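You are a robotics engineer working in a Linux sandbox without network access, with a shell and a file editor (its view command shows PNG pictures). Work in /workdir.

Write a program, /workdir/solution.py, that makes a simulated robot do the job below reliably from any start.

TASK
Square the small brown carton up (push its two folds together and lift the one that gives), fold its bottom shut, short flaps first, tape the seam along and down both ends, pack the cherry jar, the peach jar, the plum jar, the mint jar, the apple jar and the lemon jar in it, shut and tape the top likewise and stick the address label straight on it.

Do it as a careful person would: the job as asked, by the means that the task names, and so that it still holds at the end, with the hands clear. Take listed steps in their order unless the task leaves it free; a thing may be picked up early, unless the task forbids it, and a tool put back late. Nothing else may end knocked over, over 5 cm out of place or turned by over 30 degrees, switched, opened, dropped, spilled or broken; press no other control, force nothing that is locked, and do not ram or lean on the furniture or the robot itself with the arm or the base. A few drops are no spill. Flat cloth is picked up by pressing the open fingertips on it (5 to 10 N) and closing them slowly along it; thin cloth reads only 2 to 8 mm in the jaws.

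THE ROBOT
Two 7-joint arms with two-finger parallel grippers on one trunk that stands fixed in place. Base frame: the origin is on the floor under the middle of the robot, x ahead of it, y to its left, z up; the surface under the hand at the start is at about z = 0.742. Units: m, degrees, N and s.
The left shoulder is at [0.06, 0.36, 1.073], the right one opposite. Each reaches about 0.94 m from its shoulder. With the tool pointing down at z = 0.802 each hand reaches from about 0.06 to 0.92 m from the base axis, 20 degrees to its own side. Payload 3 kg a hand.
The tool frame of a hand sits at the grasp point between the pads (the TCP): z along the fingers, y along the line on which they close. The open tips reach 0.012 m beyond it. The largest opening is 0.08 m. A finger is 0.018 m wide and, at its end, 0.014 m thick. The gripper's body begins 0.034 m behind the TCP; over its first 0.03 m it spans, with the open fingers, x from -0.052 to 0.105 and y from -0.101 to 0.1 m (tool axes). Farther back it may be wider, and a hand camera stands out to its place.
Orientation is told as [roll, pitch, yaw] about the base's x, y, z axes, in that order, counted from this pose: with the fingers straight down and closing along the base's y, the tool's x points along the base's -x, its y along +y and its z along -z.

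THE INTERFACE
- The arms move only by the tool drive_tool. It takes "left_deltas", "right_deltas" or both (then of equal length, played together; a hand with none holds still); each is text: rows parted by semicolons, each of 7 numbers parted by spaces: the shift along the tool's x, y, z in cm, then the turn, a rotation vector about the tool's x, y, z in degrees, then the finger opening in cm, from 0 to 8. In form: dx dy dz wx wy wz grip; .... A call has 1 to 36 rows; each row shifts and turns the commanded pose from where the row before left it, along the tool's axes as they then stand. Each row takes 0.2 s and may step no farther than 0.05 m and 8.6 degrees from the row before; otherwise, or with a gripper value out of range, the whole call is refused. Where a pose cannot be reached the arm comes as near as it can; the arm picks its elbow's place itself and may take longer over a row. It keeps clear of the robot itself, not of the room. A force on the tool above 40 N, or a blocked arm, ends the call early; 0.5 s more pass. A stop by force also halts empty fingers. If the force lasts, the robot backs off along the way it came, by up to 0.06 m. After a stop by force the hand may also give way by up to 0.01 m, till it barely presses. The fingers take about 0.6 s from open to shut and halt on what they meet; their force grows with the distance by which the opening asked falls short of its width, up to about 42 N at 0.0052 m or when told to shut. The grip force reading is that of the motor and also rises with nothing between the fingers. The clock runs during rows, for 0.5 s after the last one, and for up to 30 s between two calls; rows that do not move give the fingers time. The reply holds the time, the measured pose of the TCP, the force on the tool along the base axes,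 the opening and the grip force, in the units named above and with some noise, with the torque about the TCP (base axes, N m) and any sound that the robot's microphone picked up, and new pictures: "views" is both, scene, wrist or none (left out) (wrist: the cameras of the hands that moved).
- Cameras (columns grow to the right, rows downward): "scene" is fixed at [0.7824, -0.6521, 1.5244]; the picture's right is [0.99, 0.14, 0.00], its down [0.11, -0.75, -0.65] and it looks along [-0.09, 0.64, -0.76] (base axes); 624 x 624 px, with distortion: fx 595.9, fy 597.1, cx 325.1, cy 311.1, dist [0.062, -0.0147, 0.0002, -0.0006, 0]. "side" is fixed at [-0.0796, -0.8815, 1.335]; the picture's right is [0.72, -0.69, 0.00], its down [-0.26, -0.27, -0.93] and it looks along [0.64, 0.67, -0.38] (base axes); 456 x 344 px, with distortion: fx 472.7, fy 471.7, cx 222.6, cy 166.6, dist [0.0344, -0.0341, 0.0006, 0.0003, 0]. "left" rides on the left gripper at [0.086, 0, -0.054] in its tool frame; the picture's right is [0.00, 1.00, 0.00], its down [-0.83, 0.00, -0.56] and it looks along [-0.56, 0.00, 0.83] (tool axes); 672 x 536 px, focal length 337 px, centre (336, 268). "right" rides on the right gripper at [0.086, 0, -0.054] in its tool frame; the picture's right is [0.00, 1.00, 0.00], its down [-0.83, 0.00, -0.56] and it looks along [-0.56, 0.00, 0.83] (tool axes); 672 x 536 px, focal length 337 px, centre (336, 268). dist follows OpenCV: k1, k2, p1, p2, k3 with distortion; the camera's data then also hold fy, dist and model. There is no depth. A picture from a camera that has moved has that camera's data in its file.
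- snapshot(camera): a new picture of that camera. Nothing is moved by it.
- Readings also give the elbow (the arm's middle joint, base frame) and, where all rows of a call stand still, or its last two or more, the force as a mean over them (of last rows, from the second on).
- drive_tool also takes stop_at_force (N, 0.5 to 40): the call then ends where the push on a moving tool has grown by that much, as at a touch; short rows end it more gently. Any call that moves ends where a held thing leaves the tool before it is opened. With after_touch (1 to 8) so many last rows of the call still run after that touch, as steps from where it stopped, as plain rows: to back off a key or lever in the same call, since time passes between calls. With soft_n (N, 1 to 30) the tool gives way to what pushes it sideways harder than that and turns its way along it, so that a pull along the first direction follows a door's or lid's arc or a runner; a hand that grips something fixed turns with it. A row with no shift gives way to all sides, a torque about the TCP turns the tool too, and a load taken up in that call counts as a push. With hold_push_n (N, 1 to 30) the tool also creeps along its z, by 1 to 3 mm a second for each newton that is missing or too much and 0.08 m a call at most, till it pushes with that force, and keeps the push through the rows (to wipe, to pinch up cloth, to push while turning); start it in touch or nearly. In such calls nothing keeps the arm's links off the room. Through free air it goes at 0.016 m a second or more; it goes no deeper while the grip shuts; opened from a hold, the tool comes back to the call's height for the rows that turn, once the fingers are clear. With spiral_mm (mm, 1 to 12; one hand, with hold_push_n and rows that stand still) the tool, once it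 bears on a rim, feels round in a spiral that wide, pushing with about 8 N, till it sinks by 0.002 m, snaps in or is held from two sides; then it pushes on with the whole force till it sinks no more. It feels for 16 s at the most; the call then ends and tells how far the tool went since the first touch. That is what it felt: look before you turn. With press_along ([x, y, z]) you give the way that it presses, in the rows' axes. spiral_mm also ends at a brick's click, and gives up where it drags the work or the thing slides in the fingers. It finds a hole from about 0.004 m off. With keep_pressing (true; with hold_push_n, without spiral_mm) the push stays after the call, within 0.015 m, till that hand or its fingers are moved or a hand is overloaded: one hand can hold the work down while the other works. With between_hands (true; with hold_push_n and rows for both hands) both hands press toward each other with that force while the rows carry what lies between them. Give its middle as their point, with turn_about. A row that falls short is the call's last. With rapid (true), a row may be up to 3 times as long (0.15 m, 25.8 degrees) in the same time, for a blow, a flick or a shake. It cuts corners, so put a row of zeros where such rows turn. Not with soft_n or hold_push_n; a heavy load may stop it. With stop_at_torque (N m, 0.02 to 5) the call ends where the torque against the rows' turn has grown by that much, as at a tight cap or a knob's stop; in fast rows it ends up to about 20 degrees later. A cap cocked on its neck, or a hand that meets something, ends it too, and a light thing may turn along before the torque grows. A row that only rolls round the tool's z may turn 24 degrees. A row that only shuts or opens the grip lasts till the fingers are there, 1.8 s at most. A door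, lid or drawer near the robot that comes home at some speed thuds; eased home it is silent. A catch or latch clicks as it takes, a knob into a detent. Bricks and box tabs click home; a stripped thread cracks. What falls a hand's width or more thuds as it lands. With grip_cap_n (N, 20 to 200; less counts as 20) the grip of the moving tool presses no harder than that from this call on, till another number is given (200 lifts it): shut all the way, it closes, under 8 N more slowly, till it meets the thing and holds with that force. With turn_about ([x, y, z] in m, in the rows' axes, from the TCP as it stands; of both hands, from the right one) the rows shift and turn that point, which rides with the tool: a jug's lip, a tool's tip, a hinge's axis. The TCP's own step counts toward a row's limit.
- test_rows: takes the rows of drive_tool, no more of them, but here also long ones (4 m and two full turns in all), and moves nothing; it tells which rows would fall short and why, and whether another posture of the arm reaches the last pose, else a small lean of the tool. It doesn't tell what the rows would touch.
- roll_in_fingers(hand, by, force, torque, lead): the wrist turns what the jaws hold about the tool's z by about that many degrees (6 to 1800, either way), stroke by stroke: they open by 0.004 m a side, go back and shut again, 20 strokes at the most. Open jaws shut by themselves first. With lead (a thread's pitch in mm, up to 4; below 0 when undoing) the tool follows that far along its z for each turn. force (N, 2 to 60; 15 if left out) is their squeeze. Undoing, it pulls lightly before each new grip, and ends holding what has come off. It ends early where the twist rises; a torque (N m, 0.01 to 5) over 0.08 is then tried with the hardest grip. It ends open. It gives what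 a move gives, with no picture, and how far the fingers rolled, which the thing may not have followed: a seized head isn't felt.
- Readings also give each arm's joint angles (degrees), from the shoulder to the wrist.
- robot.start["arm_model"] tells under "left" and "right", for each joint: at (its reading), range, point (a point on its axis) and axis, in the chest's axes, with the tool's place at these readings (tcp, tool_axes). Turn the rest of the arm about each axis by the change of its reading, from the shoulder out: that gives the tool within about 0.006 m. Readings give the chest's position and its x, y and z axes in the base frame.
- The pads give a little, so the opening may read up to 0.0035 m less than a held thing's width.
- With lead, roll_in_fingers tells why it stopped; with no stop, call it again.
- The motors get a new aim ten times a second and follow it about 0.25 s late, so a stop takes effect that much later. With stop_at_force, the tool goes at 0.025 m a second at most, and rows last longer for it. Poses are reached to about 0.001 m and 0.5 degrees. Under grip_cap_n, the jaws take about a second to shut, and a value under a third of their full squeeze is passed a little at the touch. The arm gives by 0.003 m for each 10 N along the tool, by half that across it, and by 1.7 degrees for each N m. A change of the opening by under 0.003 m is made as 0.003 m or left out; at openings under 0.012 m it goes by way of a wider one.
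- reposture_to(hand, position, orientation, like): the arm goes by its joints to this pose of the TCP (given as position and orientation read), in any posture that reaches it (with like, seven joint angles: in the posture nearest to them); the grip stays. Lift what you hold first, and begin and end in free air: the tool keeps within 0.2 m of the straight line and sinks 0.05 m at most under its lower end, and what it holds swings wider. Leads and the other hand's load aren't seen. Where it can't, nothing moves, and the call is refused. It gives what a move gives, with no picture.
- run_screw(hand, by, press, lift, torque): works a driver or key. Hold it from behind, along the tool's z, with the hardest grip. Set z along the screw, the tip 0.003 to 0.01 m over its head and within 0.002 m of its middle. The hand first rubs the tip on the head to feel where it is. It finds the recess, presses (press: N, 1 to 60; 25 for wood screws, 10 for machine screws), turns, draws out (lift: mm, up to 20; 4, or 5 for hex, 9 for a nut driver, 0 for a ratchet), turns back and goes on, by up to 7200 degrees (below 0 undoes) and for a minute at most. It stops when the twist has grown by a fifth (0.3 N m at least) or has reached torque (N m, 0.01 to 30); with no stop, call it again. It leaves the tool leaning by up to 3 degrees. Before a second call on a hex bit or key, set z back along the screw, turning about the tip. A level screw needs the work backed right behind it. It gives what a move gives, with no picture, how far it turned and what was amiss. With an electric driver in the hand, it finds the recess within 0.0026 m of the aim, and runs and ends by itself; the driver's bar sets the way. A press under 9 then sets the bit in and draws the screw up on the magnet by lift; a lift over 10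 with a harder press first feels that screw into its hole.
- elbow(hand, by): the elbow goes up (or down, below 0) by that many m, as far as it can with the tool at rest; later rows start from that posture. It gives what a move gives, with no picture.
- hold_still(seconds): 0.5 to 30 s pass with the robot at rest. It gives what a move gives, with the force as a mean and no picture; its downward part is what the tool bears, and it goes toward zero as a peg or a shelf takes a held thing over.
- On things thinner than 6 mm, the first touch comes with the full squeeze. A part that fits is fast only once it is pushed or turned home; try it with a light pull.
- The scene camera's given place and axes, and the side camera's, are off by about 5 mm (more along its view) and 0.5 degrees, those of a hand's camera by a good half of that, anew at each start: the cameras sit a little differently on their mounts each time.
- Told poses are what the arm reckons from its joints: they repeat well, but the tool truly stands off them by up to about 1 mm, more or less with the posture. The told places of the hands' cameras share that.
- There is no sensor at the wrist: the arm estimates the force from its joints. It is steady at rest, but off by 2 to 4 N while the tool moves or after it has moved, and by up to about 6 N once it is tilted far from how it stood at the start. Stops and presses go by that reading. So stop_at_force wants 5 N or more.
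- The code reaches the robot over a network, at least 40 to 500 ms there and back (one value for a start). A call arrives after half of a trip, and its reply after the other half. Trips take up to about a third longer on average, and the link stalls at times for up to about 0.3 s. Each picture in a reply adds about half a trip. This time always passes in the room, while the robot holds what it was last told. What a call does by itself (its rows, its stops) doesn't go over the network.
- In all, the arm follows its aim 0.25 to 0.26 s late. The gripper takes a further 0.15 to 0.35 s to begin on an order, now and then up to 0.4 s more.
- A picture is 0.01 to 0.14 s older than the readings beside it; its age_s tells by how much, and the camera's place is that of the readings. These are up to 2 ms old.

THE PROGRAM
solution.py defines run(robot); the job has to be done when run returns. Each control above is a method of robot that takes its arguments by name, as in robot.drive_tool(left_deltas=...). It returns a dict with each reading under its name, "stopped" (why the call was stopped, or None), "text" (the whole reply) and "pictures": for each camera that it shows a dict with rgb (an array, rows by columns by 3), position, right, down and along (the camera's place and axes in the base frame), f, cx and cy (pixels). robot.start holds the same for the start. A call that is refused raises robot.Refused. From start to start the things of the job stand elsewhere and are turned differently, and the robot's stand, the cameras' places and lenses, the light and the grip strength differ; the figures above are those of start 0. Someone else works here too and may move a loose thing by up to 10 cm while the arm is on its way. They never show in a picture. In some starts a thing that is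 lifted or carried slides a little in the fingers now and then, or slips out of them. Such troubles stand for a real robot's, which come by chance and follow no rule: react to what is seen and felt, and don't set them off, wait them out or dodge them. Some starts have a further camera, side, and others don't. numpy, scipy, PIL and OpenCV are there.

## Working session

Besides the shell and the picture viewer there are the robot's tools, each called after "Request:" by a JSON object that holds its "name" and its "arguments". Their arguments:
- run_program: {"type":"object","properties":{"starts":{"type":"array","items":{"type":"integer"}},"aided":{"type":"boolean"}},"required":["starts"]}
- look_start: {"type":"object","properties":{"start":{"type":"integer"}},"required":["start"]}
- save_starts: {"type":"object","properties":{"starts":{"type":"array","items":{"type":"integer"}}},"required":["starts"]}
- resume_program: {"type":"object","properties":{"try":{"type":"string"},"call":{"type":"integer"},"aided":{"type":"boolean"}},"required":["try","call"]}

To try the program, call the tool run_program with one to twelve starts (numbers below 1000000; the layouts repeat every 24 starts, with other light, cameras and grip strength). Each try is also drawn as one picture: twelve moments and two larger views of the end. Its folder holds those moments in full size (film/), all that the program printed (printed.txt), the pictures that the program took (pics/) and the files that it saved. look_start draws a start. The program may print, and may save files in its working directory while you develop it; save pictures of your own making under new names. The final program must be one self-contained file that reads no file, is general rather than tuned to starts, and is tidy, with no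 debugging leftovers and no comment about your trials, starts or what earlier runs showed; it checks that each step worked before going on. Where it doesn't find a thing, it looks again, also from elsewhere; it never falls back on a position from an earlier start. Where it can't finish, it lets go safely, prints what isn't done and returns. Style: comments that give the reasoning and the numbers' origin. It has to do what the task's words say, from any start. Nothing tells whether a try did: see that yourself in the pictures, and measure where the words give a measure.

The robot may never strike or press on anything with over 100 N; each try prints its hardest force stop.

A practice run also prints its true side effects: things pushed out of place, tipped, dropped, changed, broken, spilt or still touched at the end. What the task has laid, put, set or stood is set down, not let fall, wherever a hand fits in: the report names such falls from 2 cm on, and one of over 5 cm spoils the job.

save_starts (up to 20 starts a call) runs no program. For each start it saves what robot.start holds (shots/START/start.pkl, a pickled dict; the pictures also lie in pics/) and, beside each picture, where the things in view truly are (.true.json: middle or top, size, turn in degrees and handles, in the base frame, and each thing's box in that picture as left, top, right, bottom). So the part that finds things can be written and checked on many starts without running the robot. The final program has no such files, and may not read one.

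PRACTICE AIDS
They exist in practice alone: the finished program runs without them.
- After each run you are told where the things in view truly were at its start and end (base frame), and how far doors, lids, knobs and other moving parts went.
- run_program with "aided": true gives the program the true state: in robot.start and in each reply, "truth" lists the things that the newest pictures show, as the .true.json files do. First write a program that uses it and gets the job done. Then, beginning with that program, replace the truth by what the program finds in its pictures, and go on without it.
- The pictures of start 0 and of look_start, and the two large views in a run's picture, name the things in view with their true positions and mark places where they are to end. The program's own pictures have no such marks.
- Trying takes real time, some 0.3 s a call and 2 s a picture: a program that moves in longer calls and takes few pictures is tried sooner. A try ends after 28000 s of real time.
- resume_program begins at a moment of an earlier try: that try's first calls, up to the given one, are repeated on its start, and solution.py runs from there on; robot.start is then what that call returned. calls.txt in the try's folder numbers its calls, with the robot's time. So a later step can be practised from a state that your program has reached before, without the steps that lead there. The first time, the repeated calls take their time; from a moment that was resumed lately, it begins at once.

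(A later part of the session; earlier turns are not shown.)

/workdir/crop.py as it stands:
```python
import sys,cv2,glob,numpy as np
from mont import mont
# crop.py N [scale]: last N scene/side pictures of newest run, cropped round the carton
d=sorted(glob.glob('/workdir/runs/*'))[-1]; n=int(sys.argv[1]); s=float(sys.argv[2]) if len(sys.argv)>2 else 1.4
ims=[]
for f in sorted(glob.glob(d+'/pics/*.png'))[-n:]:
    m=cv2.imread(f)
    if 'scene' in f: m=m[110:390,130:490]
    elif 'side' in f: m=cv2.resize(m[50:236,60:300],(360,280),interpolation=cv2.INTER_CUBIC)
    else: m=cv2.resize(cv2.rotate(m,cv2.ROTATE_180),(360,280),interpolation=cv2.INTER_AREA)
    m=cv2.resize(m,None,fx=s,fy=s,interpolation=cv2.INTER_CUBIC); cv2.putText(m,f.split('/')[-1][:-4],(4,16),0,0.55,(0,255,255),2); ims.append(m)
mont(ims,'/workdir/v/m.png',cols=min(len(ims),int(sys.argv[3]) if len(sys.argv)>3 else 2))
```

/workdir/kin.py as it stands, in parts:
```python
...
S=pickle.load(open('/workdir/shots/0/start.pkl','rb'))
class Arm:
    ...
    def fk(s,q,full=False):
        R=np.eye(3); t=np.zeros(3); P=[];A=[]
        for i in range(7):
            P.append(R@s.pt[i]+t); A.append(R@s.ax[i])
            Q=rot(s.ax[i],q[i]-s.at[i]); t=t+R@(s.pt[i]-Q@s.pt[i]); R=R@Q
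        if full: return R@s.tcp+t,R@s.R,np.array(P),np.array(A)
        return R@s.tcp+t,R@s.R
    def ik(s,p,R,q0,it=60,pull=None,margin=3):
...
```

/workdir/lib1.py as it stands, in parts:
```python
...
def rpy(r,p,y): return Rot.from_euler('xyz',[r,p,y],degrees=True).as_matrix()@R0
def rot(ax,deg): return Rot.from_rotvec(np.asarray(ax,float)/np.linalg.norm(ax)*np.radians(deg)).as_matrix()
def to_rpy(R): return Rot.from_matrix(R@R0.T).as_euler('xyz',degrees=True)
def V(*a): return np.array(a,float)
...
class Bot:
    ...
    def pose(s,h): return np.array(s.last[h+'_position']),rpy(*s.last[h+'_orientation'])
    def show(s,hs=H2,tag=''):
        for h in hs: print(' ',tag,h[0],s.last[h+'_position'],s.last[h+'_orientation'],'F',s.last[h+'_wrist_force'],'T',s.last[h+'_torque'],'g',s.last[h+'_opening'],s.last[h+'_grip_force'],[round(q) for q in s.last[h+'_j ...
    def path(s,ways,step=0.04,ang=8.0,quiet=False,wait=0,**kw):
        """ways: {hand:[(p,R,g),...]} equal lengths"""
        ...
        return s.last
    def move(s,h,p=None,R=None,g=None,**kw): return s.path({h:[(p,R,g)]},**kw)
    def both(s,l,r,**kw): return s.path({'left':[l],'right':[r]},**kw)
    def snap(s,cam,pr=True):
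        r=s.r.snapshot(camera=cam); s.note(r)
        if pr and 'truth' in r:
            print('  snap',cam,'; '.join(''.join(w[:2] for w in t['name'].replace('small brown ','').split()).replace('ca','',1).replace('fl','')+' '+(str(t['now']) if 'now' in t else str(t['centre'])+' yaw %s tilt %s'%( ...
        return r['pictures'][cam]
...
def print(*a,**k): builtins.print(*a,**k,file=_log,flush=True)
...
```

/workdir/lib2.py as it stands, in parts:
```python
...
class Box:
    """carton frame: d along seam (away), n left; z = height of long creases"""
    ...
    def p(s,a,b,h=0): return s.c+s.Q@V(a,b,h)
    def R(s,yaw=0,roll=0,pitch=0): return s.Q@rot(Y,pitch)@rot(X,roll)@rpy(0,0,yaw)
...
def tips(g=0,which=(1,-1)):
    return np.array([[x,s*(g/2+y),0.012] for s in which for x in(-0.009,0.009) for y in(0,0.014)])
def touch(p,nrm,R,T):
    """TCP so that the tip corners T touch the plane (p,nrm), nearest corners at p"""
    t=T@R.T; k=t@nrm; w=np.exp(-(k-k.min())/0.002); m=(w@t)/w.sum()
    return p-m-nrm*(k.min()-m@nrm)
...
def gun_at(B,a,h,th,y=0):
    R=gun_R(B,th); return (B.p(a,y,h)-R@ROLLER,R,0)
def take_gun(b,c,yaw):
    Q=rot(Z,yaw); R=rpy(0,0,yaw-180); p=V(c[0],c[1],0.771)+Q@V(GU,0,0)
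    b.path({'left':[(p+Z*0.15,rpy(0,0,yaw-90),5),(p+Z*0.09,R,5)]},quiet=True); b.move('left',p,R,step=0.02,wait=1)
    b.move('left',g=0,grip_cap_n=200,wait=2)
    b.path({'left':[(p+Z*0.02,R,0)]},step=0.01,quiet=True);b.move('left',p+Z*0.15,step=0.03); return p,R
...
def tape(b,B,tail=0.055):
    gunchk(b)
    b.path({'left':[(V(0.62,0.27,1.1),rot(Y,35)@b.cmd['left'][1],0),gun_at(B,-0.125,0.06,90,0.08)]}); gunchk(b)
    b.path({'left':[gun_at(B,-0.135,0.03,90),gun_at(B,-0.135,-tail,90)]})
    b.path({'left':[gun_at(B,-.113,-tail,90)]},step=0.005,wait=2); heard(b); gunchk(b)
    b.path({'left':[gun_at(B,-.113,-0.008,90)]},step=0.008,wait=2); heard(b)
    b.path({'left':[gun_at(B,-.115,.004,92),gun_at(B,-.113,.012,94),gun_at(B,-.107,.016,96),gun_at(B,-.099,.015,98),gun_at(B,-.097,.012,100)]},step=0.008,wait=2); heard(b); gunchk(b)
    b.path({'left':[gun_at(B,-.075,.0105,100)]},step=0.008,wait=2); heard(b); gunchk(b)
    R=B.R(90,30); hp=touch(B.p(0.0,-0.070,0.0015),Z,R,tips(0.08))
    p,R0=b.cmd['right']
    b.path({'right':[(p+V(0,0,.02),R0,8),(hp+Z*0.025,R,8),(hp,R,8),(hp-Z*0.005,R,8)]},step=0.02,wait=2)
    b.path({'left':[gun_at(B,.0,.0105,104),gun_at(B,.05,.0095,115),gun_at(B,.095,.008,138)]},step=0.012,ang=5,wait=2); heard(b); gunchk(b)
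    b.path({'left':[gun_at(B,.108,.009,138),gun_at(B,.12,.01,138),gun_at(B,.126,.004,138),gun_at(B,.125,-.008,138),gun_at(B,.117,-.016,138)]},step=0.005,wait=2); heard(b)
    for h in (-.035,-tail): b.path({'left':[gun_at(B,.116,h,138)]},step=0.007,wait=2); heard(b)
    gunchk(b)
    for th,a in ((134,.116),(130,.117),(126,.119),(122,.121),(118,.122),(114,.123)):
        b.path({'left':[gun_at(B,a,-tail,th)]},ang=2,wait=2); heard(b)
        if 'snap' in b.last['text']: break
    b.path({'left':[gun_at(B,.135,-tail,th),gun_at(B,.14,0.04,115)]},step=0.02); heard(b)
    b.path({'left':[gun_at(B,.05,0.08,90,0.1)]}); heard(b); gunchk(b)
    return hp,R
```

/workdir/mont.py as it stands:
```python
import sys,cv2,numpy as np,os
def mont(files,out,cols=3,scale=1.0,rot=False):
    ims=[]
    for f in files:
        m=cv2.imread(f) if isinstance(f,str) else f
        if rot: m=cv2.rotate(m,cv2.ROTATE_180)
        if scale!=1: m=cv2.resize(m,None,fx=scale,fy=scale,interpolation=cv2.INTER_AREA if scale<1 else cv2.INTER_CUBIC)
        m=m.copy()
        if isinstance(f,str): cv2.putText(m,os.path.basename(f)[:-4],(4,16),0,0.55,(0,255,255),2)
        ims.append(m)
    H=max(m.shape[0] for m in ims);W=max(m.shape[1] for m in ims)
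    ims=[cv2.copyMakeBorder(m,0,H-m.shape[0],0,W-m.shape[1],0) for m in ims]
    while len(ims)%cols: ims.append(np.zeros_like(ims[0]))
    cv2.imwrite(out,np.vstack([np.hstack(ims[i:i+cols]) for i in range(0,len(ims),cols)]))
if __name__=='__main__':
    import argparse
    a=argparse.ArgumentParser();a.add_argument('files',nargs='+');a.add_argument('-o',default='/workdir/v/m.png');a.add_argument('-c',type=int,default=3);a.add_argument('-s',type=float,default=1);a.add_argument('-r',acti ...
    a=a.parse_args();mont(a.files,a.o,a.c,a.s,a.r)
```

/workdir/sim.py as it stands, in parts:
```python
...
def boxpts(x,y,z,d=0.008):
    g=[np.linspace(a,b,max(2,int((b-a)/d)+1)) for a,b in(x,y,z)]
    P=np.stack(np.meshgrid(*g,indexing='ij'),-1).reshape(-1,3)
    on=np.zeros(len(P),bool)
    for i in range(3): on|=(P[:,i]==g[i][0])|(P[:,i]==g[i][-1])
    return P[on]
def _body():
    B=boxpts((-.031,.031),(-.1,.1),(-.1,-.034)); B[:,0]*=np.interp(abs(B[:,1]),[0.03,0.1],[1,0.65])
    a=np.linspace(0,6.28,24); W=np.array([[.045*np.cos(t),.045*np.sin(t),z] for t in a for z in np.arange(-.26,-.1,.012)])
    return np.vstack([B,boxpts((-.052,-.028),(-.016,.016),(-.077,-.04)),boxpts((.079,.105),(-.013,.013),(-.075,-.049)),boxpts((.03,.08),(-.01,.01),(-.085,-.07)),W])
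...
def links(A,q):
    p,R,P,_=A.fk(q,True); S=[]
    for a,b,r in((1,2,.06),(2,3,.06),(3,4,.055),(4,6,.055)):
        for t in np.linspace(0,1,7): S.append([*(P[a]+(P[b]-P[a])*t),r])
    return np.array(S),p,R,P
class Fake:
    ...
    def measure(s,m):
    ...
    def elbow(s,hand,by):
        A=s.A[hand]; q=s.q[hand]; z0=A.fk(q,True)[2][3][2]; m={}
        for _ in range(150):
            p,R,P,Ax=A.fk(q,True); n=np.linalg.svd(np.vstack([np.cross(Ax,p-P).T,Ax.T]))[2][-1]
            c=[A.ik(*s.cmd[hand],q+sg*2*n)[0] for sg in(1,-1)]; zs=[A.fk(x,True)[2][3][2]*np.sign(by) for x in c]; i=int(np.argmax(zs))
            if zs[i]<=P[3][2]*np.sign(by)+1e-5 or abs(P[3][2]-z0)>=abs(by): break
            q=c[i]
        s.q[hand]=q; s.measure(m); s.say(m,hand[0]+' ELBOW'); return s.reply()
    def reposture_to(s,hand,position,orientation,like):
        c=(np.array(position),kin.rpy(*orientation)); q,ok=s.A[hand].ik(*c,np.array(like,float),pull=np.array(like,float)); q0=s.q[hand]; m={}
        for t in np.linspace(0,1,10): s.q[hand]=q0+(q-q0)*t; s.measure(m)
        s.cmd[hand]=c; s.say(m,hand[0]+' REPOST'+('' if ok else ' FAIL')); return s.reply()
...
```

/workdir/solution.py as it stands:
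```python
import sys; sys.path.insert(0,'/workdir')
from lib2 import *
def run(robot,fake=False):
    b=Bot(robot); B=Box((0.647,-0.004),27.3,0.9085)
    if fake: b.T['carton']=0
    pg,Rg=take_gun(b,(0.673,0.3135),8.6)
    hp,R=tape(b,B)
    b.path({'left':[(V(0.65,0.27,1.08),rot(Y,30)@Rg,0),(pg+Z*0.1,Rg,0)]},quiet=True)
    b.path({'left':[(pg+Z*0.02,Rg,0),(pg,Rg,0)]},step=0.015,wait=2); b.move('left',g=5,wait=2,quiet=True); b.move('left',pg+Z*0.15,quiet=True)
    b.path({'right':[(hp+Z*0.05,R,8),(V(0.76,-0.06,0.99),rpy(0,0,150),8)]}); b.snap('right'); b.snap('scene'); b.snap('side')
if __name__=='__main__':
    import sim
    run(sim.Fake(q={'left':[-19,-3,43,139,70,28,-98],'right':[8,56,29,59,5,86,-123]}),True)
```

```bash
cd /workdir; python3 - <<'E'
s=open('lib1.py').read()
s=s.replace("    def move(s,h,","""    def repost(s,h,p,R,like):
        s.last=s.r.reposture_to(hand=h,position=[float(v) for v in p],orientation=[float(v) for v in to_rpy(R)],like=[float(v) for v in like]); s.show([h],'RP'); s.cmd[h]=s.pose(h)
        if s.last['stopped']: raise SystemExit('stopped')
    def move(s,h,""")
open('lib1.py','w').write(s)
s=open('lib2.py').read()
s=s.replace("b.path({'left':[(p+Z*0.15,rpy(0,0,yaw-90),5),(p+Z*0.09,R,5)]},quiet=True); b.move('left',p,R,step=0.02,wait=1)","b.repost('left',p+Z*0.2,R,[12,28,-10,100,8,55,-172]); b.path({'left':[(p+Z*0.05,R,5),(p,R,5)]},step=0.025,wait=1)")
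open('lib2.py','w').write(s)
E
python3 solution.py
```

```text
  1 l REPOST arms 66 wall 104 l[13,26,-11,98,6,56,-171]
  2 l arms 119 wall 107 lz 62 l[11,45,-8,99,9,37,-174]
  3 l arms 159 wall 107 lz 62 l[11,45,-8,99,9,37,-174]
  4 l arms 146 wall 107 lz 72 l[11,43,-8,99,9,38,-174]
  5 l arms 119 wall 107 l[13,30,-10,100,7,51,-172]
  6 l arms 110 wall 67 l[27,-17,9,145,141,47,-148]
  7 l arms 41 wall 79 llim 11 l[28,7,12,136,152,55,-165]
  8 l arms 56 wall 129 l[27,8,11,134,149,56,-163]
  9 l arms 52 wall 117 l[27,3,11,133,148,51,-159]
 10 l arms 40 wall 113 l[25,4,9,129,141,50,-143]
 11 l arms 38 wall 119 l[24,6,8,127,138,50,-141]
 12 r arms 33 wall 122 r[-2,39,26,91,16,58,-107]
 13 l arms 71 wall 123 l[10,39,0,85,113,59,-82]
 14 l arms 125 wall 146 l[10,44,0,80,113,60,-82]
 15 l arms 123 wall 147 l[10,46,0,80,113,61,-83]
 16 l arms 124 wall 147 l[9,48,0,79,114,61,-85]
 17 l arms 123 wall 148 l[10,45,0,82,115,61,-90]
 18 l arms 119 wall 148 l[10,43,0,84,115,61,-94]
 19 l arms 113 wall 149 l[11,41,0,87,116,61,-99]
 20 l arms 108 wall 149 l[11,40,0,89,117,61,-104]
 21 l arms 102 wall 150 l[12,38,0,91,117,61,-108]
 22 l arms 97 wall 150 l[13,36,0,94,118,60,-113]
 23 l arms 103 wall 146 l[13,31,-1,89,113,57,-102]
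 24 l arms 154 wall 104 l[15,-4,0,130,119,57,-135]
 25 l arms 201 wall 107 l[12,34,-10,101,8,46,-173]
 26 l arms 242 wall 107 lz 63 l[11,45,-8,99,10,37,-174]
 27 l arms 253 wall 107 lz 63 l[11,45,-8,99,10,37,-174]
 28 l arms 242 wall 107 l[13,30,-11,100,7,51,-172]
 29 r arms 191 wall 107 r[12,47,19,62,-14,73,-121]
```

Request:
{"name": "resume_program", "arguments": {"try": "038_start0", "call": 147, "aided": true}}

```text
start 0: the program ran to its end; ended at 371 s after 40 calls; force stops 0; side effects: gift carton back bottom is still touched; gift carton front bottom is still touched; picture: runs/039_start0/film.png
truly, at the start (base frame, m): small brown carton middle [0.71, 0.045, 0.744], turned -90.0 degrees; cherry jar middle [0.645, 0.215, 0.77], turned -105.0 degrees; small brown carton inside top [0.67, 0.045, 0.82], turned -90.0 degrees; peach jar middle [0.736, 0.18, 0.77], turned -87.0 degrees; plum jar middle [0.809, 0.215, 0.77], turned -91.0 degrees; mint jar middle [0.636, -0.4, 0.77], turned -87.0 degrees; apple jar middle [0.667, -0.257, 0.77], turned -166.0 degrees; lemon jar middle [0.897, -0.303, 0.77], turned -11.0 degrees; address label middle [0.76, -0.395, 0.817], turned -90.0 degrees; small brown carton left bottom flap middle [0.63, 0.075, 0.75], turned to 0.0 degrees (shut 90.0, open 0.0); small brown carton front bottom flap middle [0.626, 0.045, 0.744], turned to 0.0 degrees (shut 90.0, open 0.0); small brown carton right bottom flap middle [0.63, -0.135, 0.746], turned to -0.0 degrees (shut 90.0, open 0.0); small brown carton back bottom flap middle [0.626, -0.105, 0.753], turned to 0.0 degrees (shut 90.0, open 0.0); small brown carton left wall middle [0.71, 0.075, 0.75], turned to 2.0 degrees (shut 90.0, open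 0.0); label feeder middle [0.786, -0.395, 0.779], turned -90.0 degrees; small brown carton right wall middle [0.71, -0.135, 0.746], turned to 2.0 degrees (shut 90.0, open 0.0)
truly, at the end (base frame, m): small brown carton middle [0.727, -0.147, 0.863], turned -2.0 degrees; cherry jar middle [0.584, 0.4, 0.77], turned -105.0 degrees; small brown carton inside top [0.73, -0.071, 0.903], turned -2.0 degrees; peach jar middle [0.661, 0.41, 0.77], turned -117.0 degrees; plum jar middle [0.585, 0.252, 0.77], turned -91.0 degrees; mint jar middle [0.681, -0.55, 0.77], turned -87.0 degrees; apple jar middle [0.6, -0.55, 0.77], turned -166.0 degrees; lemon jar middle [0.897, -0.303, 0.77], turned -11.0 degrees; address label middle [0.76, -0.395, 0.817], turned -90.0 degrees; small brown carton back bottom flap middle [0.732, -0.014, 0.941], turned to 32.7 degrees (shut 90.0, open 0.0); small brown carton front bottom flap middle [0.728, -0.123, 0.939], turned to 38.6 degrees (shut 90.0, open 0.0); small brown carton right bottom flap middle [0.799, -0.074, 0.908], turned to 86.1 degrees (shut 90.0, open 0.0); small brown carton left bottom flap middle [0.661, -0.067, 0.908], turned to 85.4 degrees (shut 90.0, open 0.0); small brown carton back wall middle [0.733, 0.006, 0.863], turned to 89.8 degrees (shut 90.0, open 0.0); small brown carton right wall middle [0.837, -0.075, 0.863], turned to 90.2 degrees (shut 90.0, open 0.0); red tape gun middle [0.764, 0.344, 0.771], turned 8.0 degrees
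truly, parts that move: small brown carton left bottom flap turns from 90 (shut) to 0 (open) degrees: 0 at the start, -15.5 to 112.6 on the way, 85.4 at the end; small brown carton front bottom flap turns from 90 (shut) to 0 (open) degrees: 0 at the start, -148.4 to 90.3 on the way, 38.6 at the end; small brown carton right bottom flap turns from 90 (shut) to 0 (open) degrees: -0 at the start, -9.4 to 109.3 on the way, 86.1 at the end; small brown carton back bottom flap turns from 90 (shut) to 0 (open) degrees: 0 at the start, -150.5 to 90.3 on the way, 32.7 at the end; small brown carton left wall turns from 90 (shut) to 0 (open) degrees: 2 at the start, 2 to 92.4 on the way, 92.4 at the end; small brown carton right wall turns from 90 (shut) to 0 (open) degrees: 2 at the start, 2 to 92.4 on the way, 90.2 at the end; small brown carton right top flap turns from 90 (shut) to 0 (open) degrees: 0 at the start, 0 to 0 on the way, 0 at the end; small brown carton back wall turns from 90 (shut) to 0 (open) degrees: 93.8 at the start, 87.6 to 98.2 on the way, 89.8 at the end
```

```bash
cd /workdir; W=170 ./lg ; python3 crop.py 6 1.2 3
```

```text
/workdir/runs/039_start0
  RP l [0.7229, 0.3209, 0.9705] [-0.1, -0.1, -171.6] F [0.9, 0.9, -0.9] T [0.1, 0.19, 0.08] g 0.0797 0.1 [14, 26, -12, 98, 6, 57, -172]  
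   l [0.7228, 0.3202, 0.7716] [-0.1, 0.3, -171.1] F [0.1, 1.8, -1.3] T [-0.18, 0.11, 0.15] g 0.0499 0.1 [11, 45, -8, 99, 10, 36, -174]  
   l [0.7227, 0.3205, 0.7717] [0.2, 0.4, -171.1] F [-0.8, 2.1, -1.0] T [-0.15, 0.04, 0.21] g 0.022 41.9 [11, 45, -8, 99, 10, 36, -174]  
   l [0.7225, 0.3212, 0.9219] [0.2, -0.2, -171.1] F [0.6, 0.9, -6.1] T [-0.19, 0.45, 0.14] g 0.022 42.5 [12, 30, -10, 100, 7, 51, -172]  
    gun [ 41. -17.   1.] [-53.  -0.   0.] 9.0 1 ctn [0.684, -0.072, 0.863] 27.0
   l [0.4679, -0.0068, 1.1509] [88.0, -89.3, -150.7] F [3.0, 3.0, -3.1] T [0.15, 0.1, -0.4] g 0.022 42.3 [29, -17, 7, 145, 141, 46, -149]  
    gun [ 41. -17.   0.] [-53.   0.   1.] 0.0 90 ctn [0.684, -0.072, 0.863] 27.0
   l [0.4961, -0.0827, 1.0367] [136.4, -89.7, 160.8] F [3.9, 1.8, -2.4] T [0.33, 0.12, -0.28] g 0.022 42.1 [29, 7, 11, 136, 152, 56, -165]  
   l [0.514, -0.0732, 1.037] [-105.9, -88.9, 43.1] F [-2.1, -0.7, -3.1] T [-0.26, 0.75, -0.03] g 0.022 42.4 [28, 8, 10, 134, 149, 56, -162]  
    []
    gun [ 40. -18.   0.] [-53.   0.   1.] -121.0 91 ctn [0.684, -0.072, 0.863] 27.0
   l [0.5138, -0.0729, 1.0836] [-108.6, -89.0, 45.8] F [0.2, 0.2, -4.0] T [-0.22, 0.57, -0.35] g 0.022 42.2 [28, 3, 10, 134, 148, 51, -158]  
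    ['heard: rip']
   l [0.5569, -0.0494, 1.1083] [-94.1, -80.7, 31.6] F [-4.4, 4.2, -0.8] T [0.08, -0.37, 0.09] g 0.022 41.9 [26, 3, 8, 129, 141, 50, -144]  
    []
    gun [ 41. -18.   7.] [-50.  -1.  -9.] -103.0 101 ctn [0.684, -0.072, 0.863] 27.0
   l [0.5758, -0.0398, 1.1061] [-93.9, -80.8, 31.3] F [-4.8, 3.0, -3.5] T [-0.03, -0.48, -0.07] g 0.022 42.2 [24, 5, 7, 127, 139, 51, -142]  
    []
    gun [ 41. -18.  11.] [-49.  -0. -16.] -90.0 107 ctn [0.685, -0.073, 0.863] 27.0
   r [0.6797, -0.0652, 0.9252] [-0.1, -29.6, 117.0] F [-4.7, -2.1, 25.6] T [0.13, 0.42, 0.04] g 0.08 0.0 [-2, 39, 26, 90, 16, 59, -106]  
   l [0.83, 0.0917, 1.0674] [-90.9, -41.5, 27.9] F [4.7, 0.7, 1.4] T [-0.44, 0.43, -0.17] g 0.022 41.6 [10, 39, 0, 85, 114, 60, -82]  
    ['heard: snap']
    gun [ 45. -18.   4.] [-48.   1.  -7.] -143.0 95 ctn [0.669, -0.144, 0.863] 0.0
   l [0.8512, 0.1046, 1.0428] [-90.1, -43.2, 28.1] F [8.9, 3.9, -1.2] T [0.59, -0.52, -0.13] g 0.022 41.8 [9, 44, 0, 80, 113, 60, -83]  
    []
   l [0.852, 0.1058, 1.0294] [-91.2, -42.2, 29.1] F [11.4, 8.0, 8.0] T [0.06, -0.28, -0.12] g 0.022 42.2 [10, 45, -1, 80, 115, 61, -84]  
    []
   l [0.8501, 0.104, 1.0022] [-89.5, -42.8, 27.2] F [6.8, 4.9, -3.0] T [0.65, -0.3, -0.5] g 0.022 41.9 [10, 48, -2, 79, 114, 62, -85]  
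    []
    gun [ 45. -17.   4.] [-49.   0.  -6.] -144.0 94 ctn [0.669, -0.145, 0.863] 0.0
   l [0.8402, 0.1, 1.0095] [-89.5, -46.6, 27.3] F [5.8, 6.9, -2.8] T [0.69, -0.28, -0.47] g 0.022 42.4 [11, 45, -1, 82, 115, 62, -90]  
    []
   l [0.8318, 0.0947, 1.0167] [-89.1, -50.7, 26.9] F [6.6, 7.7, -3.1] T [0.69, -0.09, -0.54] g 0.022 42.4 [11, 43, -1, 85, 116, 61, -94]  
    []
   l [0.8225, 0.0891, 1.0224] [-89.2, -54.2, 26.6] F [4.6, 6.0, -3.8] T [0.7, 0.0, -0.52] g 0.022 42.3 [12, 41, -1, 87, 116, 61, -98]  
    []
   l [0.8138, 0.0846, 1.0278] [-89.0, -58.3, 26.8] F [6.7, 6.7, -3.9] T [0.56, -0.18, -0.63] g 0.022 42.3 [12, 39, -1, 89, 117, 60, -103]  
    []
   l [0.8037, 0.0802, 1.032] [-89.1, -62.6, 26.7] F [5.3, 7.0, -4.1] T [0.56, -0.16, -0.43] g 0.022 41.2 [13, 37, -1, 92, 117, 60, -108]  
    []
   l [0.7933, 0.0751, 1.036] [-89.1, -66.6, 26.6] F [5.6, 6.5, -4.2] T [0.67, -0.07, -0.53] g 0.022 42.2 [13, 36, -1, 94, 118, 60, -113]  
    []
   l [0.8111, 0.081, 1.1298] [-90.4, -65.0, 27.8] F [2.9, 2.6, -3.7] T [0.09, 0.18, -0.24] g 0.022 41.7 [13, 31, -1, 89, 113, 57, -102]  
    []
   l [0.6137, 0.0915, 1.1703] [-100.7, -89.6, 38.0] F [3.7, 1.2, -3.8] T [0.15, 0.28, -0.3] g 0.022 41.5 [15, -4, 1, 130, 119, 57, -135]  
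    []
    gun [ 44. -16.   2.] [-49.   0.  -5.] -67.0 94 ctn [0.669, -0.144, 0.863] 0.0
   l [0.7224, 0.3205, 0.7729] [0.2, 0.8, -171.3] F [0.5, 0.6, -1.2] T [-0.2, -0.21, 0.16] g 0.022 41.9 [12, 45, -9, 99, 11, 36, -175]  
   r [0.7614, -0.0622, 0.9817] [0.3, 0.1, 149.8] F [-1.9, 0.2, 1.2] T [-0.14, -0.11, -0.13] g 0.08 0.0 [12, 48, 19, 62, -15, 73, -120]  
  snap right  [0.727, -0.147, 0.863] yaw -2.0 tilt 90; babo 32.7; frbo 38.6; ribo 86.1; lebo 85.4; bawa 89.8; riwa 90.2
  snap scene  [0.727, -0.147, 0.863] yaw -2.0 tilt 90; babo 32.7; frbo 38.6; ribo 86.1; lebo 85.4; bawa 89.8; riwa 90.2
  snap side  [0.727, -0.147, 0.863] yaw -2.0 tilt 90; babo 32.7; frbo 38.6; ribo 86.1; lebo 85.4; bawa 89.8; riwa 90.2
```

View /workdir/v/m.png

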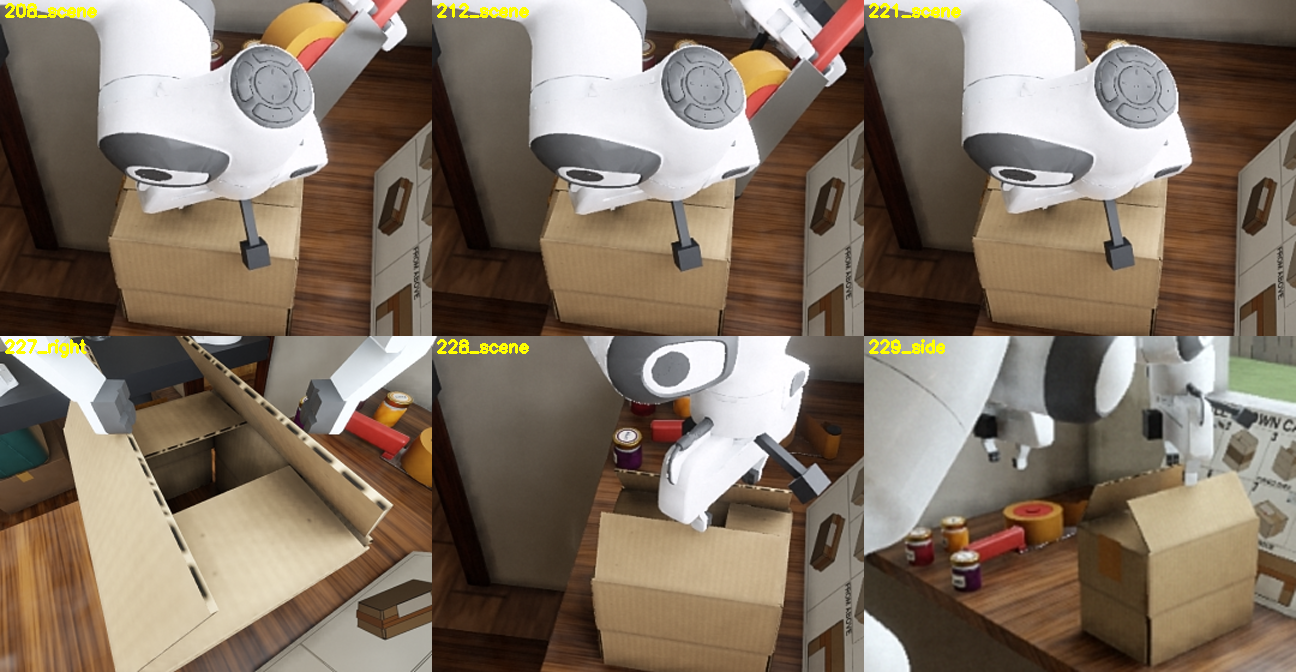

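```bash
cd /workdir; sed -n 1,40p kin.py | cut -c1-200; python3 - <<'E'
import kin,numpy as np
np.set_printoptions(precision=3,suppress=True)
for h in('left','right'):
    A=kin.Arm(h,kin.S); p,R,P,Ax=A.fk(np.array(kin.S[h+'_joint angles']),True); print(h); print(np.hstack([P,Ax]),p)
E
```

```text
import numpy as np, pickle
from scipy.spatial.transform import Rotation as Rot
from scipy.optimize import least_squares
R0=np.diag([-1.,1.,-1.]); X,Y,Z=np.eye(3)
def rpy(r,p,y): return Rot.from_euler('xyz',[r,p,y],degrees=True).as_matrix()@R0
def rot(ax,deg):
    ax=np.asarray(ax,float); ax=ax/np.linalg.norm(ax); a=np.radians(deg)
    K=np.array([[0,-ax[2],ax[1]],[ax[2],0,-ax[0]],[-ax[1],ax[0],0]]); return np.eye(3)+np.sin(a)*K+(1-np.cos(a))*K@K
S=pickle.load(open('/workdir/shots/0/start.pkl','rb'))
class Arm:
    def __init__(s,h,start=S):
        m=start['arm_model'][h]; c=np.array(start['chest position'])
        s.at=np.array(m['at']); s.lim=np.array(m['range']); s.pt=np.array(m['point'])+c; s.ax=np.array(m['axis']); s.tcp=np.array(m['tcp'])+c; s.R=np.array(m['tool_axes']).T
        u,_,vt=np.linalg.svd(s.R); s.R=u@vt; s.h=h
    def fk(s,q,full=False):
        R=np.eye(3); t=np.zeros(3); P=[];A=[]
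        for i in range(7):
            P.append(R@s.pt[i]+t); A.append(R@s.ax[i])
            Q=rot(s.ax[i],q[i]-s.at[i]); t=t+R@(s.pt[i]-Q@s.pt[i]); R=R@Q
        if full: return R@s.tcp+t,R@s.R,np.array(P),np.array(A)
        return R@s.tcp+t,R@s.R
    def ik(s,p,R,q0,it=60,pull=None,margin=3):
        q=np.array(q0,float)
        for k in range(it):
            p1,R1,P,A=s.fk(q,True)
            e=np.r_[p-p1,0.3*Rot.from_matrix(R@R1.T).as_rotvec()]
            if np.linalg.norm(e)<2e-4 and (pull is None or k>20): return q,True
            J=np.vstack([np.cross(A,p1-P).T,0.3*A.T])
            lo=q<=s.lim[:,0]+margin+1e-6; hi=q>=s.lim[:,1]-margin-1e-6
            for _ in range(2):
                Jp=J.T@np.linalg.inv(J@J.T+1e-4*np.eye(6)); d=Jp@e
                if pull is not None and k<=20: d+=0.3*(np.eye(7)-Jp@J)@np.radians(pull-q)
                bad=(lo&(d<0))|(hi&(d>0))
                if not bad.any(): break
                J=J.copy(); J[:,bad]=0
            d*=min(1,0.4/np.abs(d).max()); q=np.clip(q+np.degrees(d),s.lim[:,0]+margin,s.lim[:,1]-margin)
        return q,False
    def all(s,p,R,n=40,seed=0):
        rng=np.random.default_rng(seed); out=[]
        for _ in range(n):
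left
[[ 0.06   0.36   1.073  0.     0.    -1.   ]
 [ 0.06   0.36   1.073  0.227  0.974  0.   ]
 [ 0.007  0.372  1.384  0.167 -0.039 -0.985]
 [ 0.084  0.347  1.398  0.306  0.952  0.014]
 [ 0.44   0.235  1.275 -0.823  0.257  0.507]
 [ 0.44   0.235  1.275  0.299  0.954  0.001]
 [ 0.524  0.209  1.168  0.    -0.001  1.   ]] [0.524 0.209 1.068]
right
[[ 0.06  -0.36   1.073  0.     0.     1.   ]
 [ 0.06  -0.36   1.073 -0.042  0.999  0.   ]
 [ 0.01  -0.362  1.385 -0.158 -0.007  0.987]
 [ 0.091 -0.353  1.398 -0.109  0.994 -0.011]
 [ 0.465 -0.313  1.284  0.871  0.09  -0.484]
 [ 0.465 -0.313  1.284 -0.103  0.995 -0.   ]
 [ 0.552 -0.304  1.177 -0.    -0.    -1.   ]] [ 0.552 -0.304  1.077]
```

```bash
cd /workdir; python3 - <<'E'
s=open('sim.py').read()
s=s.replace("""    p,R,P,_=A.fk(q,True); S=[]
    for a,b,r in((1,2,.06),(2,3,.06),(3,4,.055),(4,6,.055)):
        for t in np.linspace(0,1,7): S.append([*(P[a]+(P[b]-P[a])*t),r])
""","""    p,R,P,Ax=A.fk(q,True); S=[]
    for a,b,r in((1,2,.06),(2,3,.06)):
        for t in np.linspace(0,1,7): S.append([*(P[a]+(P[b]-P[a])*t),r])
    sg=1 if A.h=='right' else -1; f=-sg*Ax[4]; y=Ax[5]*sg
    for k in(-.055,0,.055): S.append([*(P[3]+Ax[3]*k),.055])
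    for t,k,r in((.34,0,.058),(.3,0,.058),(.25,0,.058),(.2,.02,.055),(.15,.05,.045),(.1,.075,.04),(.05,.085,.042),(0,.08,.05),(0,.04,.048),(0,0,.048)): S.append([*(P[4]+f*t+y*k),r])
    for t in(.03,.07,.11,.14): S.append([*(P[6]-R[:,2]*t),.047])
""").replace("(-.26,-.1,.012)","(-.2,-.1,.012)")
s+='''
GUN=np.vstack([boxpts((-.11,.015),(-.011,.011),(-.018,.018)),boxpts((.0,.125),(-.045,.015),(.022,.028)),np.array([[.081+.051*np.cos(t),-.023+.051*np.sin(t),z] for t in np.linspace(0,6.28,30) for z in(-.026,0,.022)]),boxpts((.125,.194),(.01,.047),(-.027,.028))])
def clear(ql,qr,extra=None,g=(0.022,0.08)):
    f=Fake(q={'left':ql,'right':qr}); f.extra=extra; f.g={'left':g[0],'right':g[1]}; m={}; f.measure(m); return round(m['arms']*1000),round(m['wall']*1000)
'''
open('sim.py','w').write(s)
E
python3 - <<'E'
from sim import *
print('039 hit',clear([26,3,8,129,141,50,-144],[8,56,29,59,5,86,-123],GUN),clear([28,3,10,134,148,51,-158],[8,56,29,59,5,86,-123],GUN))
print('039 hold',clear([24,5,7,127,139,51,-142],[-2,39,26,90,16,59,-106],GUN))
print('037 ok',clear([10,10,13,123,111,66,-130],[-1,52,35,73,5,71,-108],GUN),clear([10,10,13,123,111,66,-130],[-11,34,34,104,17,43,-92],GUN))
print('038 crease ok',clear([6,38,25,94,-14,45,-120],[12,21,20,127,-3,13,6],None,(0,0)))
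print('038 splay ok',clear([7,16,21,116,5,37,-42],[-3,32,32,94,-1,59,-89],None,(0,0)))
print('038 straddle ok',clear([-4,26,41,123,57,6,-90],[8,56,29,59,5,86,-123],None,(.08,.08)))
E
```

```text
039 hit (-13, 117) (15, 118)
039 hold (21, 121)
037 ok (8, 106) (39, 106)
038 crease ok (21, 128)
038 splay ok (39, 115)
038 straddle ok (16, 100)
```

```bash
cd /workdir; cat > /tmp/t.py <<'E'
import sys; sys.path.insert(0,'/workdir')
import sim,kin
from lib2 import *
AL,AR=kin.Arm('left'),kin.Arm('right')
for psi,cy in((12,0),(18,0),(18,.07),(25,0)):
  B=Box((0.635,cy),psi,0.9085)
  for lean in(33,42):
    R0=B.R(90,lean); p0=touch(B.p(0.035,-0.0265,0.0015),Z,R0,tips(0.08)); piv=B.p(-0.012,-0.0265,0.0015); Q=rot(Z,33); p,R=piv+Q@(p0-piv),Q@R0
    out=[]
    for q1 in(20,0,-15,-30):
        like=np.array([q1,56,35-q1*1.5,65,5,80,-115.]); qr,ok=AR.ik(p,R,like,pull=like); c=[]
        for a,h,th in((-.12,-.05,90),(-.107,.016,96),(-.075,.01,100)):
            g=gun_at(B,a,h,th); lk=np.array([26,3,8,129,141,50,-144.]); ql,_=AL.ik(g[0],g[1],lk,pull=lk); c.append(sim.clear(ql,qr,sim.GUN)[0])
        out.append('%s q%s ez%.2f %s'%(ok,np.round(qr[[0,2,3,5]]).astype(int),AR.fk(qr,True)[2][3][2],c))
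    builtins.print(psi,cy,lean,' | '.join(out))
E
python3 /tmp/t.py
```

```text
12 0 33 True q[14 14 76 74] ez1.24 [59, 14, -11] | True q[ 0 35 76 71] ez1.23 [67, 33, 6] | True q[-8 47 76 71] ez1.21 [70, 39, 12] | True q[-13  56  76  72] ez1.19 [70, 46, 16]
12 0 42 True q[10 17 70 80] ez1.22 [79, 49, 27] | True q[-2 37 71 77] ez1.20 [79, 54, 29] | True q[-9 49 71 76] ez1.19 [79, 54, 29] | True q[-14  58  71  77] ez1.17 [79, 54, 29]
18 0 33 True q[14 14 71 78] ez1.23 [51, 3, -16] | True q[ 1 35 71 76] ez1.21 [56, 23, -4] | True q[-6 47 71 77] ez1.20 [61, 31, 8] | True q[-10  57  71  78] ez1.18 [67, 36, 12]
18 0 42 True q[11 17 64 86] ez1.20 [69, 39, 22] | True q[ 0 37 64 83] ez1.19 [79, 54, 29] | True q[-6 49 65 83] ez1.17 [79, 54, 29] | True q[-10  58  64  84] ez1.15 [78, 54, 29]
18 0.07 33 True q[20 16 56 81] ez1.18 [47, 16, -8] | True q[10 34 57 80] ez1.17 [56, 29, 6] | True q[ 5 46 57 80] ez1.16 [63, 34, 12] | True q[ 2 55 56 81] ez1.15 [67, 39, 14]
18 0.07 42 True q[17 19 47 89] ez1.15 [74, 49, 28] | True q[10 37 48 87] ez1.14 [79, 54, 29] | True q[ 6 48 48 87] ez1.13 [79, 54, 29] | True q[ 3 57 47 88] ez1.12 [79, 54, 29]
25 0 33 True q[15 15 65 84] ez1.21 [33, -7, -19] | True q[ 3 35 65 82] ez1.20 [44, 6, -15] | True q[-3 47 65 83] ez1.18 [46, 19, -6] | True q[-7 57 65 84] ez1.17 [49, 27, 4]
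25 0 42 True q[13 18 55 93] ez1.17 [47, 27, 11] | True q[ 4 36 55 91] ez1.16 [62, 39, 22] | True q[-1 48 55 91] ez1.15 [71, 48, 27] | True q[-5 58 55 92] ez1.14 [75, 54, 29]
```

```bash
cd /workdir; sed -i 's/R=B.R(90,30); hp=touch(B.p(0.0,-0.070/R=B.R(90,38); hp=touch(B.p(0.0,-0.068/' lib2.py; cat > solution.py <<'E'
import sys; sys.path.insert(0,'/workdir')
from lib2 import *
def run(robot,fake=False):
    b=Bot(robot); B=Box((0.647,-0.004),27.3,0.9085)
    p,R=b.cmd['right']; piv=p+R@V(0.009,0,0.012); Q=rot(R[:,1],9)
    if (Q@R)[2,2]<R[2,2]: Q=Q.T
    b.path({'right':[(piv+Q@(p-piv)-Z*0.004,Q@R,8)]},ang=3,wait=2); b.last=robot.elbow(hand='right',by=-0.015); b.show(['right'])
    pg,Rg=take_gun(b,(0.673,0.3135),8.6)
    if fake: robot.extra=sim.GUN
    hp,R=tape(b,B)
    b.path({'left':[(V(0.65,0.27,1.08),rot(Y,30)@Rg,0),(pg+Z*0.1,Rg,0)]},quiet=True)
    b.path({'left':[(pg+Z*0.02,Rg,0),(pg,Rg,0)]},step=0.015,wait=2); b.move('left',g=5,wait=2,quiet=True); b.move('left',pg+Z*0.15,quiet=True)
    b.path({'right':[(hp+Z*0.09,R,8),(V(0.76,-0.08,1.03),rpy(0,0,150),8)]}); b.snap('right'); b.snap('scene'); b.snap('side')
if __name__=='__main__':
    import sim
    run(sim.Fake(q={'left':[-19,-3,43,139,70,28,-98],'right':[8,56,29,59,5,86,-123]}),True)
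E
python3 solution.py | cut -c1-70 | sed -n '1,17p;26,40p'
```

```text
  1 r arms 116 wall 103 rq4 44 r[9,65,31,45,8,97,-123]
  2 r ELBOW arms 123 wall 103 rq4 44 r[1,72,53,45,-11,97,-116]
  3 l REPOST arms 75 wall 76 l[13,26,-11,98,6,56,-171]
  4 l arms 117 wall 93 lz 62 l[11,45,-8,99,9,37,-174]
  5 l arms 117 wall 102 lz 62 l[11,45,-8,99,9,37,-174]
  6 l arms 118 wall 101 lz 72 l[11,43,-8,99,9,38,-174]
  7 l arms 123 wall 95 l[13,30,-10,100,7,51,-172]
  8 l arms 89 wall 67 l[27,-17,9,145,141,47,-148]
  9 l arms 57 wall 79 llim 11 l[28,7,12,136,152,55,-165]
 10 l arms 55 wall 129 l[27,8,11,134,149,56,-163]
 11 l arms 52 wall 117 l[27,3,11,133,148,51,-159]
 12 l arms 30 wall 113 l[25,4,9,129,141,50,-143]
 13 l arms 19 wall 119 l[24,6,8,127,138,50,-141]
 14 r arms 18 wall 122 rq4 43 r[-24,54,54,90,-4,59,-97]
 15 l arms 24 wall 108 l[10,39,0,85,113,59,-82]
 16 l arms 35 wall 106 l[10,44,0,80,113,60,-82]
 17 l arms 46 wall 107 l[10,46,0,80,113,61,-83]
 26 l arms 62 wall 78 l[15,-4,0,130,119,57,-135]
 27 l arms 141 wall 70 l[12,34,-10,101,8,46,-173]
 28 l arms 233 wall 99 lz 63 l[11,45,-8,99,10,37,-174]
 29 l arms 233 wall 103 lz 63 l[11,45,-8,99,10,37,-174]
 30 l arms 236 wall 96 l[13,30,-11,100,7,51,-172]
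 31 r arms 215 wall 96 r[-3,50,45,61,-33,81,-115]
```

Request:
{"name": "resume_program", "arguments": {"try": "038_start0", "call": 147, "aided": true}}

```text
start 0: the program ran to its end; ended at 368 s after 37 calls; force stops 0; side effects: none; picture: runs/040_start0/film.png
truly, at the start (base frame, m): small brown carton middle [0.71, 0.045, 0.744], turned -90.0 degrees; cherry jar middle [0.645, 0.215, 0.77], turned -105.0 degrees; small brown carton inside top [0.67, 0.045, 0.82], turned -90.0 degrees; peach jar middle [0.736, 0.18, 0.77], turned -87.0 degrees; plum jar middle [0.809, 0.215, 0.77], turned -91.0 degrees; mint jar middle [0.636, -0.4, 0.77], turned -87.0 degrees; apple jar middle [0.667, -0.257, 0.77], turned -166.0 degrees; lemon jar middle [0.897, -0.303, 0.77], turned -11.0 degrees; address label middle [0.76, -0.395, 0.817], turned -90.0 degrees; small brown carton left bottom flap middle [0.63, 0.075, 0.75], turned to 0.0 degrees (shut 90.0, open 0.0); small brown carton front bottom flap middle [0.626, 0.045, 0.744], turned to 0.0 degrees (shut 90.0, open 0.0); small brown carton right bottom flap middle [0.63, -0.135, 0.746], turned to -0.0 degrees (shut 90.0, open 0.0); small brown carton back bottom flap middle [0.626, -0.105, 0.753], turned to 0.0 degrees (shut 90.0, open 0.0); small brown carton left wall middle [0.71, 0.075, 0.75], turned to 2.0 degrees (shut 90.0, open 0.0); label feeder middle [0.786, -0.395, 0.779], turned -90.0 degrees; small brown carton right wall middle [0.71, -0.135, 0.746], turned to 2.0 degrees (shut 90.0, open 0.0)
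truly, at the end (base frame, m): small brown carton middle [0.688, -0.071, 0.863], turned 29.0 degrees; cherry jar middle [0.584, 0.4, 0.77], turned -105.0 degrees; small brown carton inside top [0.651, -0.004, 0.903], turned 29.0 degrees; peach jar middle [0.661, 0.41, 0.77], turned -117.0 degrees; plum jar middle [0.585, 0.252, 0.77], turned -91.0 degrees; mint jar middle [0.681, -0.55, 0.77], turned -87.0 degrees; apple jar middle [0.6, -0.55, 0.77], turned -166.0 degrees; lemon jar middle [0.897, -0.303, 0.77], turned -11.0 degrees; address label middle [0.76, -0.395, 0.817], turned -90.0 degrees; small brown carton front bottom flap middle [0.67, -0.038, 0.909], turned to 90.3 degrees (shut 90.0, open 0.0); red tape gun middle [0.761, 0.344, 0.771], turned 9.0 degrees; small brown carton right bottom flap middle [0.711, 0.028, 0.905], turned to 90.0 degrees (shut 90.0, open 0.0); small brown carton back bottom flap middle [0.631, 0.029, 0.909], turned to 90.3 degrees (shut 90.0, open 0.0); small brown carton right wall middle [0.744, 0.047, 0.863], turned to 90.5 degrees (shut 90.0, open 0.0); small brown carton left bottom flap middle [0.59, -0.037, 0.905], turned to 90.0 degrees (shut 90.0, open 0.0); small brown carton front top flap middle [0.687, -0.07, 0.78], turned to 1.8 degrees (shut 90.0, open 0.0)
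truly, parts that move: small brown carton left bottom flap turns from 90 (shut) to 0 (open) degrees: 0 at the start, 0 to 90 on the way, 90 at the end; small brown carton front bottom flap turns from 90 (shut) to 0 (open) degrees: 0 at the start, 0 to 90.3 on the way, 90.3 at the end; small brown carton right bottom flap turns from 90 (shut) to 0 (open) degrees: -0 at the start, -0 to 90 on the way, 90 at the end; small brown carton back bottom flap turns from 90 (shut) to 0 (open) degrees: 0 at the start, 0 to 90.3 on the way, 90.3 at the end; small brown carton left wall turns from 90 (shut) to 0 (open) degrees: 2 at the start, 2 to 90.9 on the way, 90.5 at the end; small brown carton right wall turns from 90 (shut) to 0 (open) degrees: 2 at the start, 2 to 90.9 on the way, 90.5 at the end; small brown carton back wall turns from 90 (shut) to 0 (open) degrees: 89.1 at the start, 89.1 to 89.5 on the way, 89.5 at the end; small brown carton front top flap turns from 90 (shut) to 0 (open) degrees: 1.9 at the start, 1.8 to 1.9 on the way, 1.8 at the end
```

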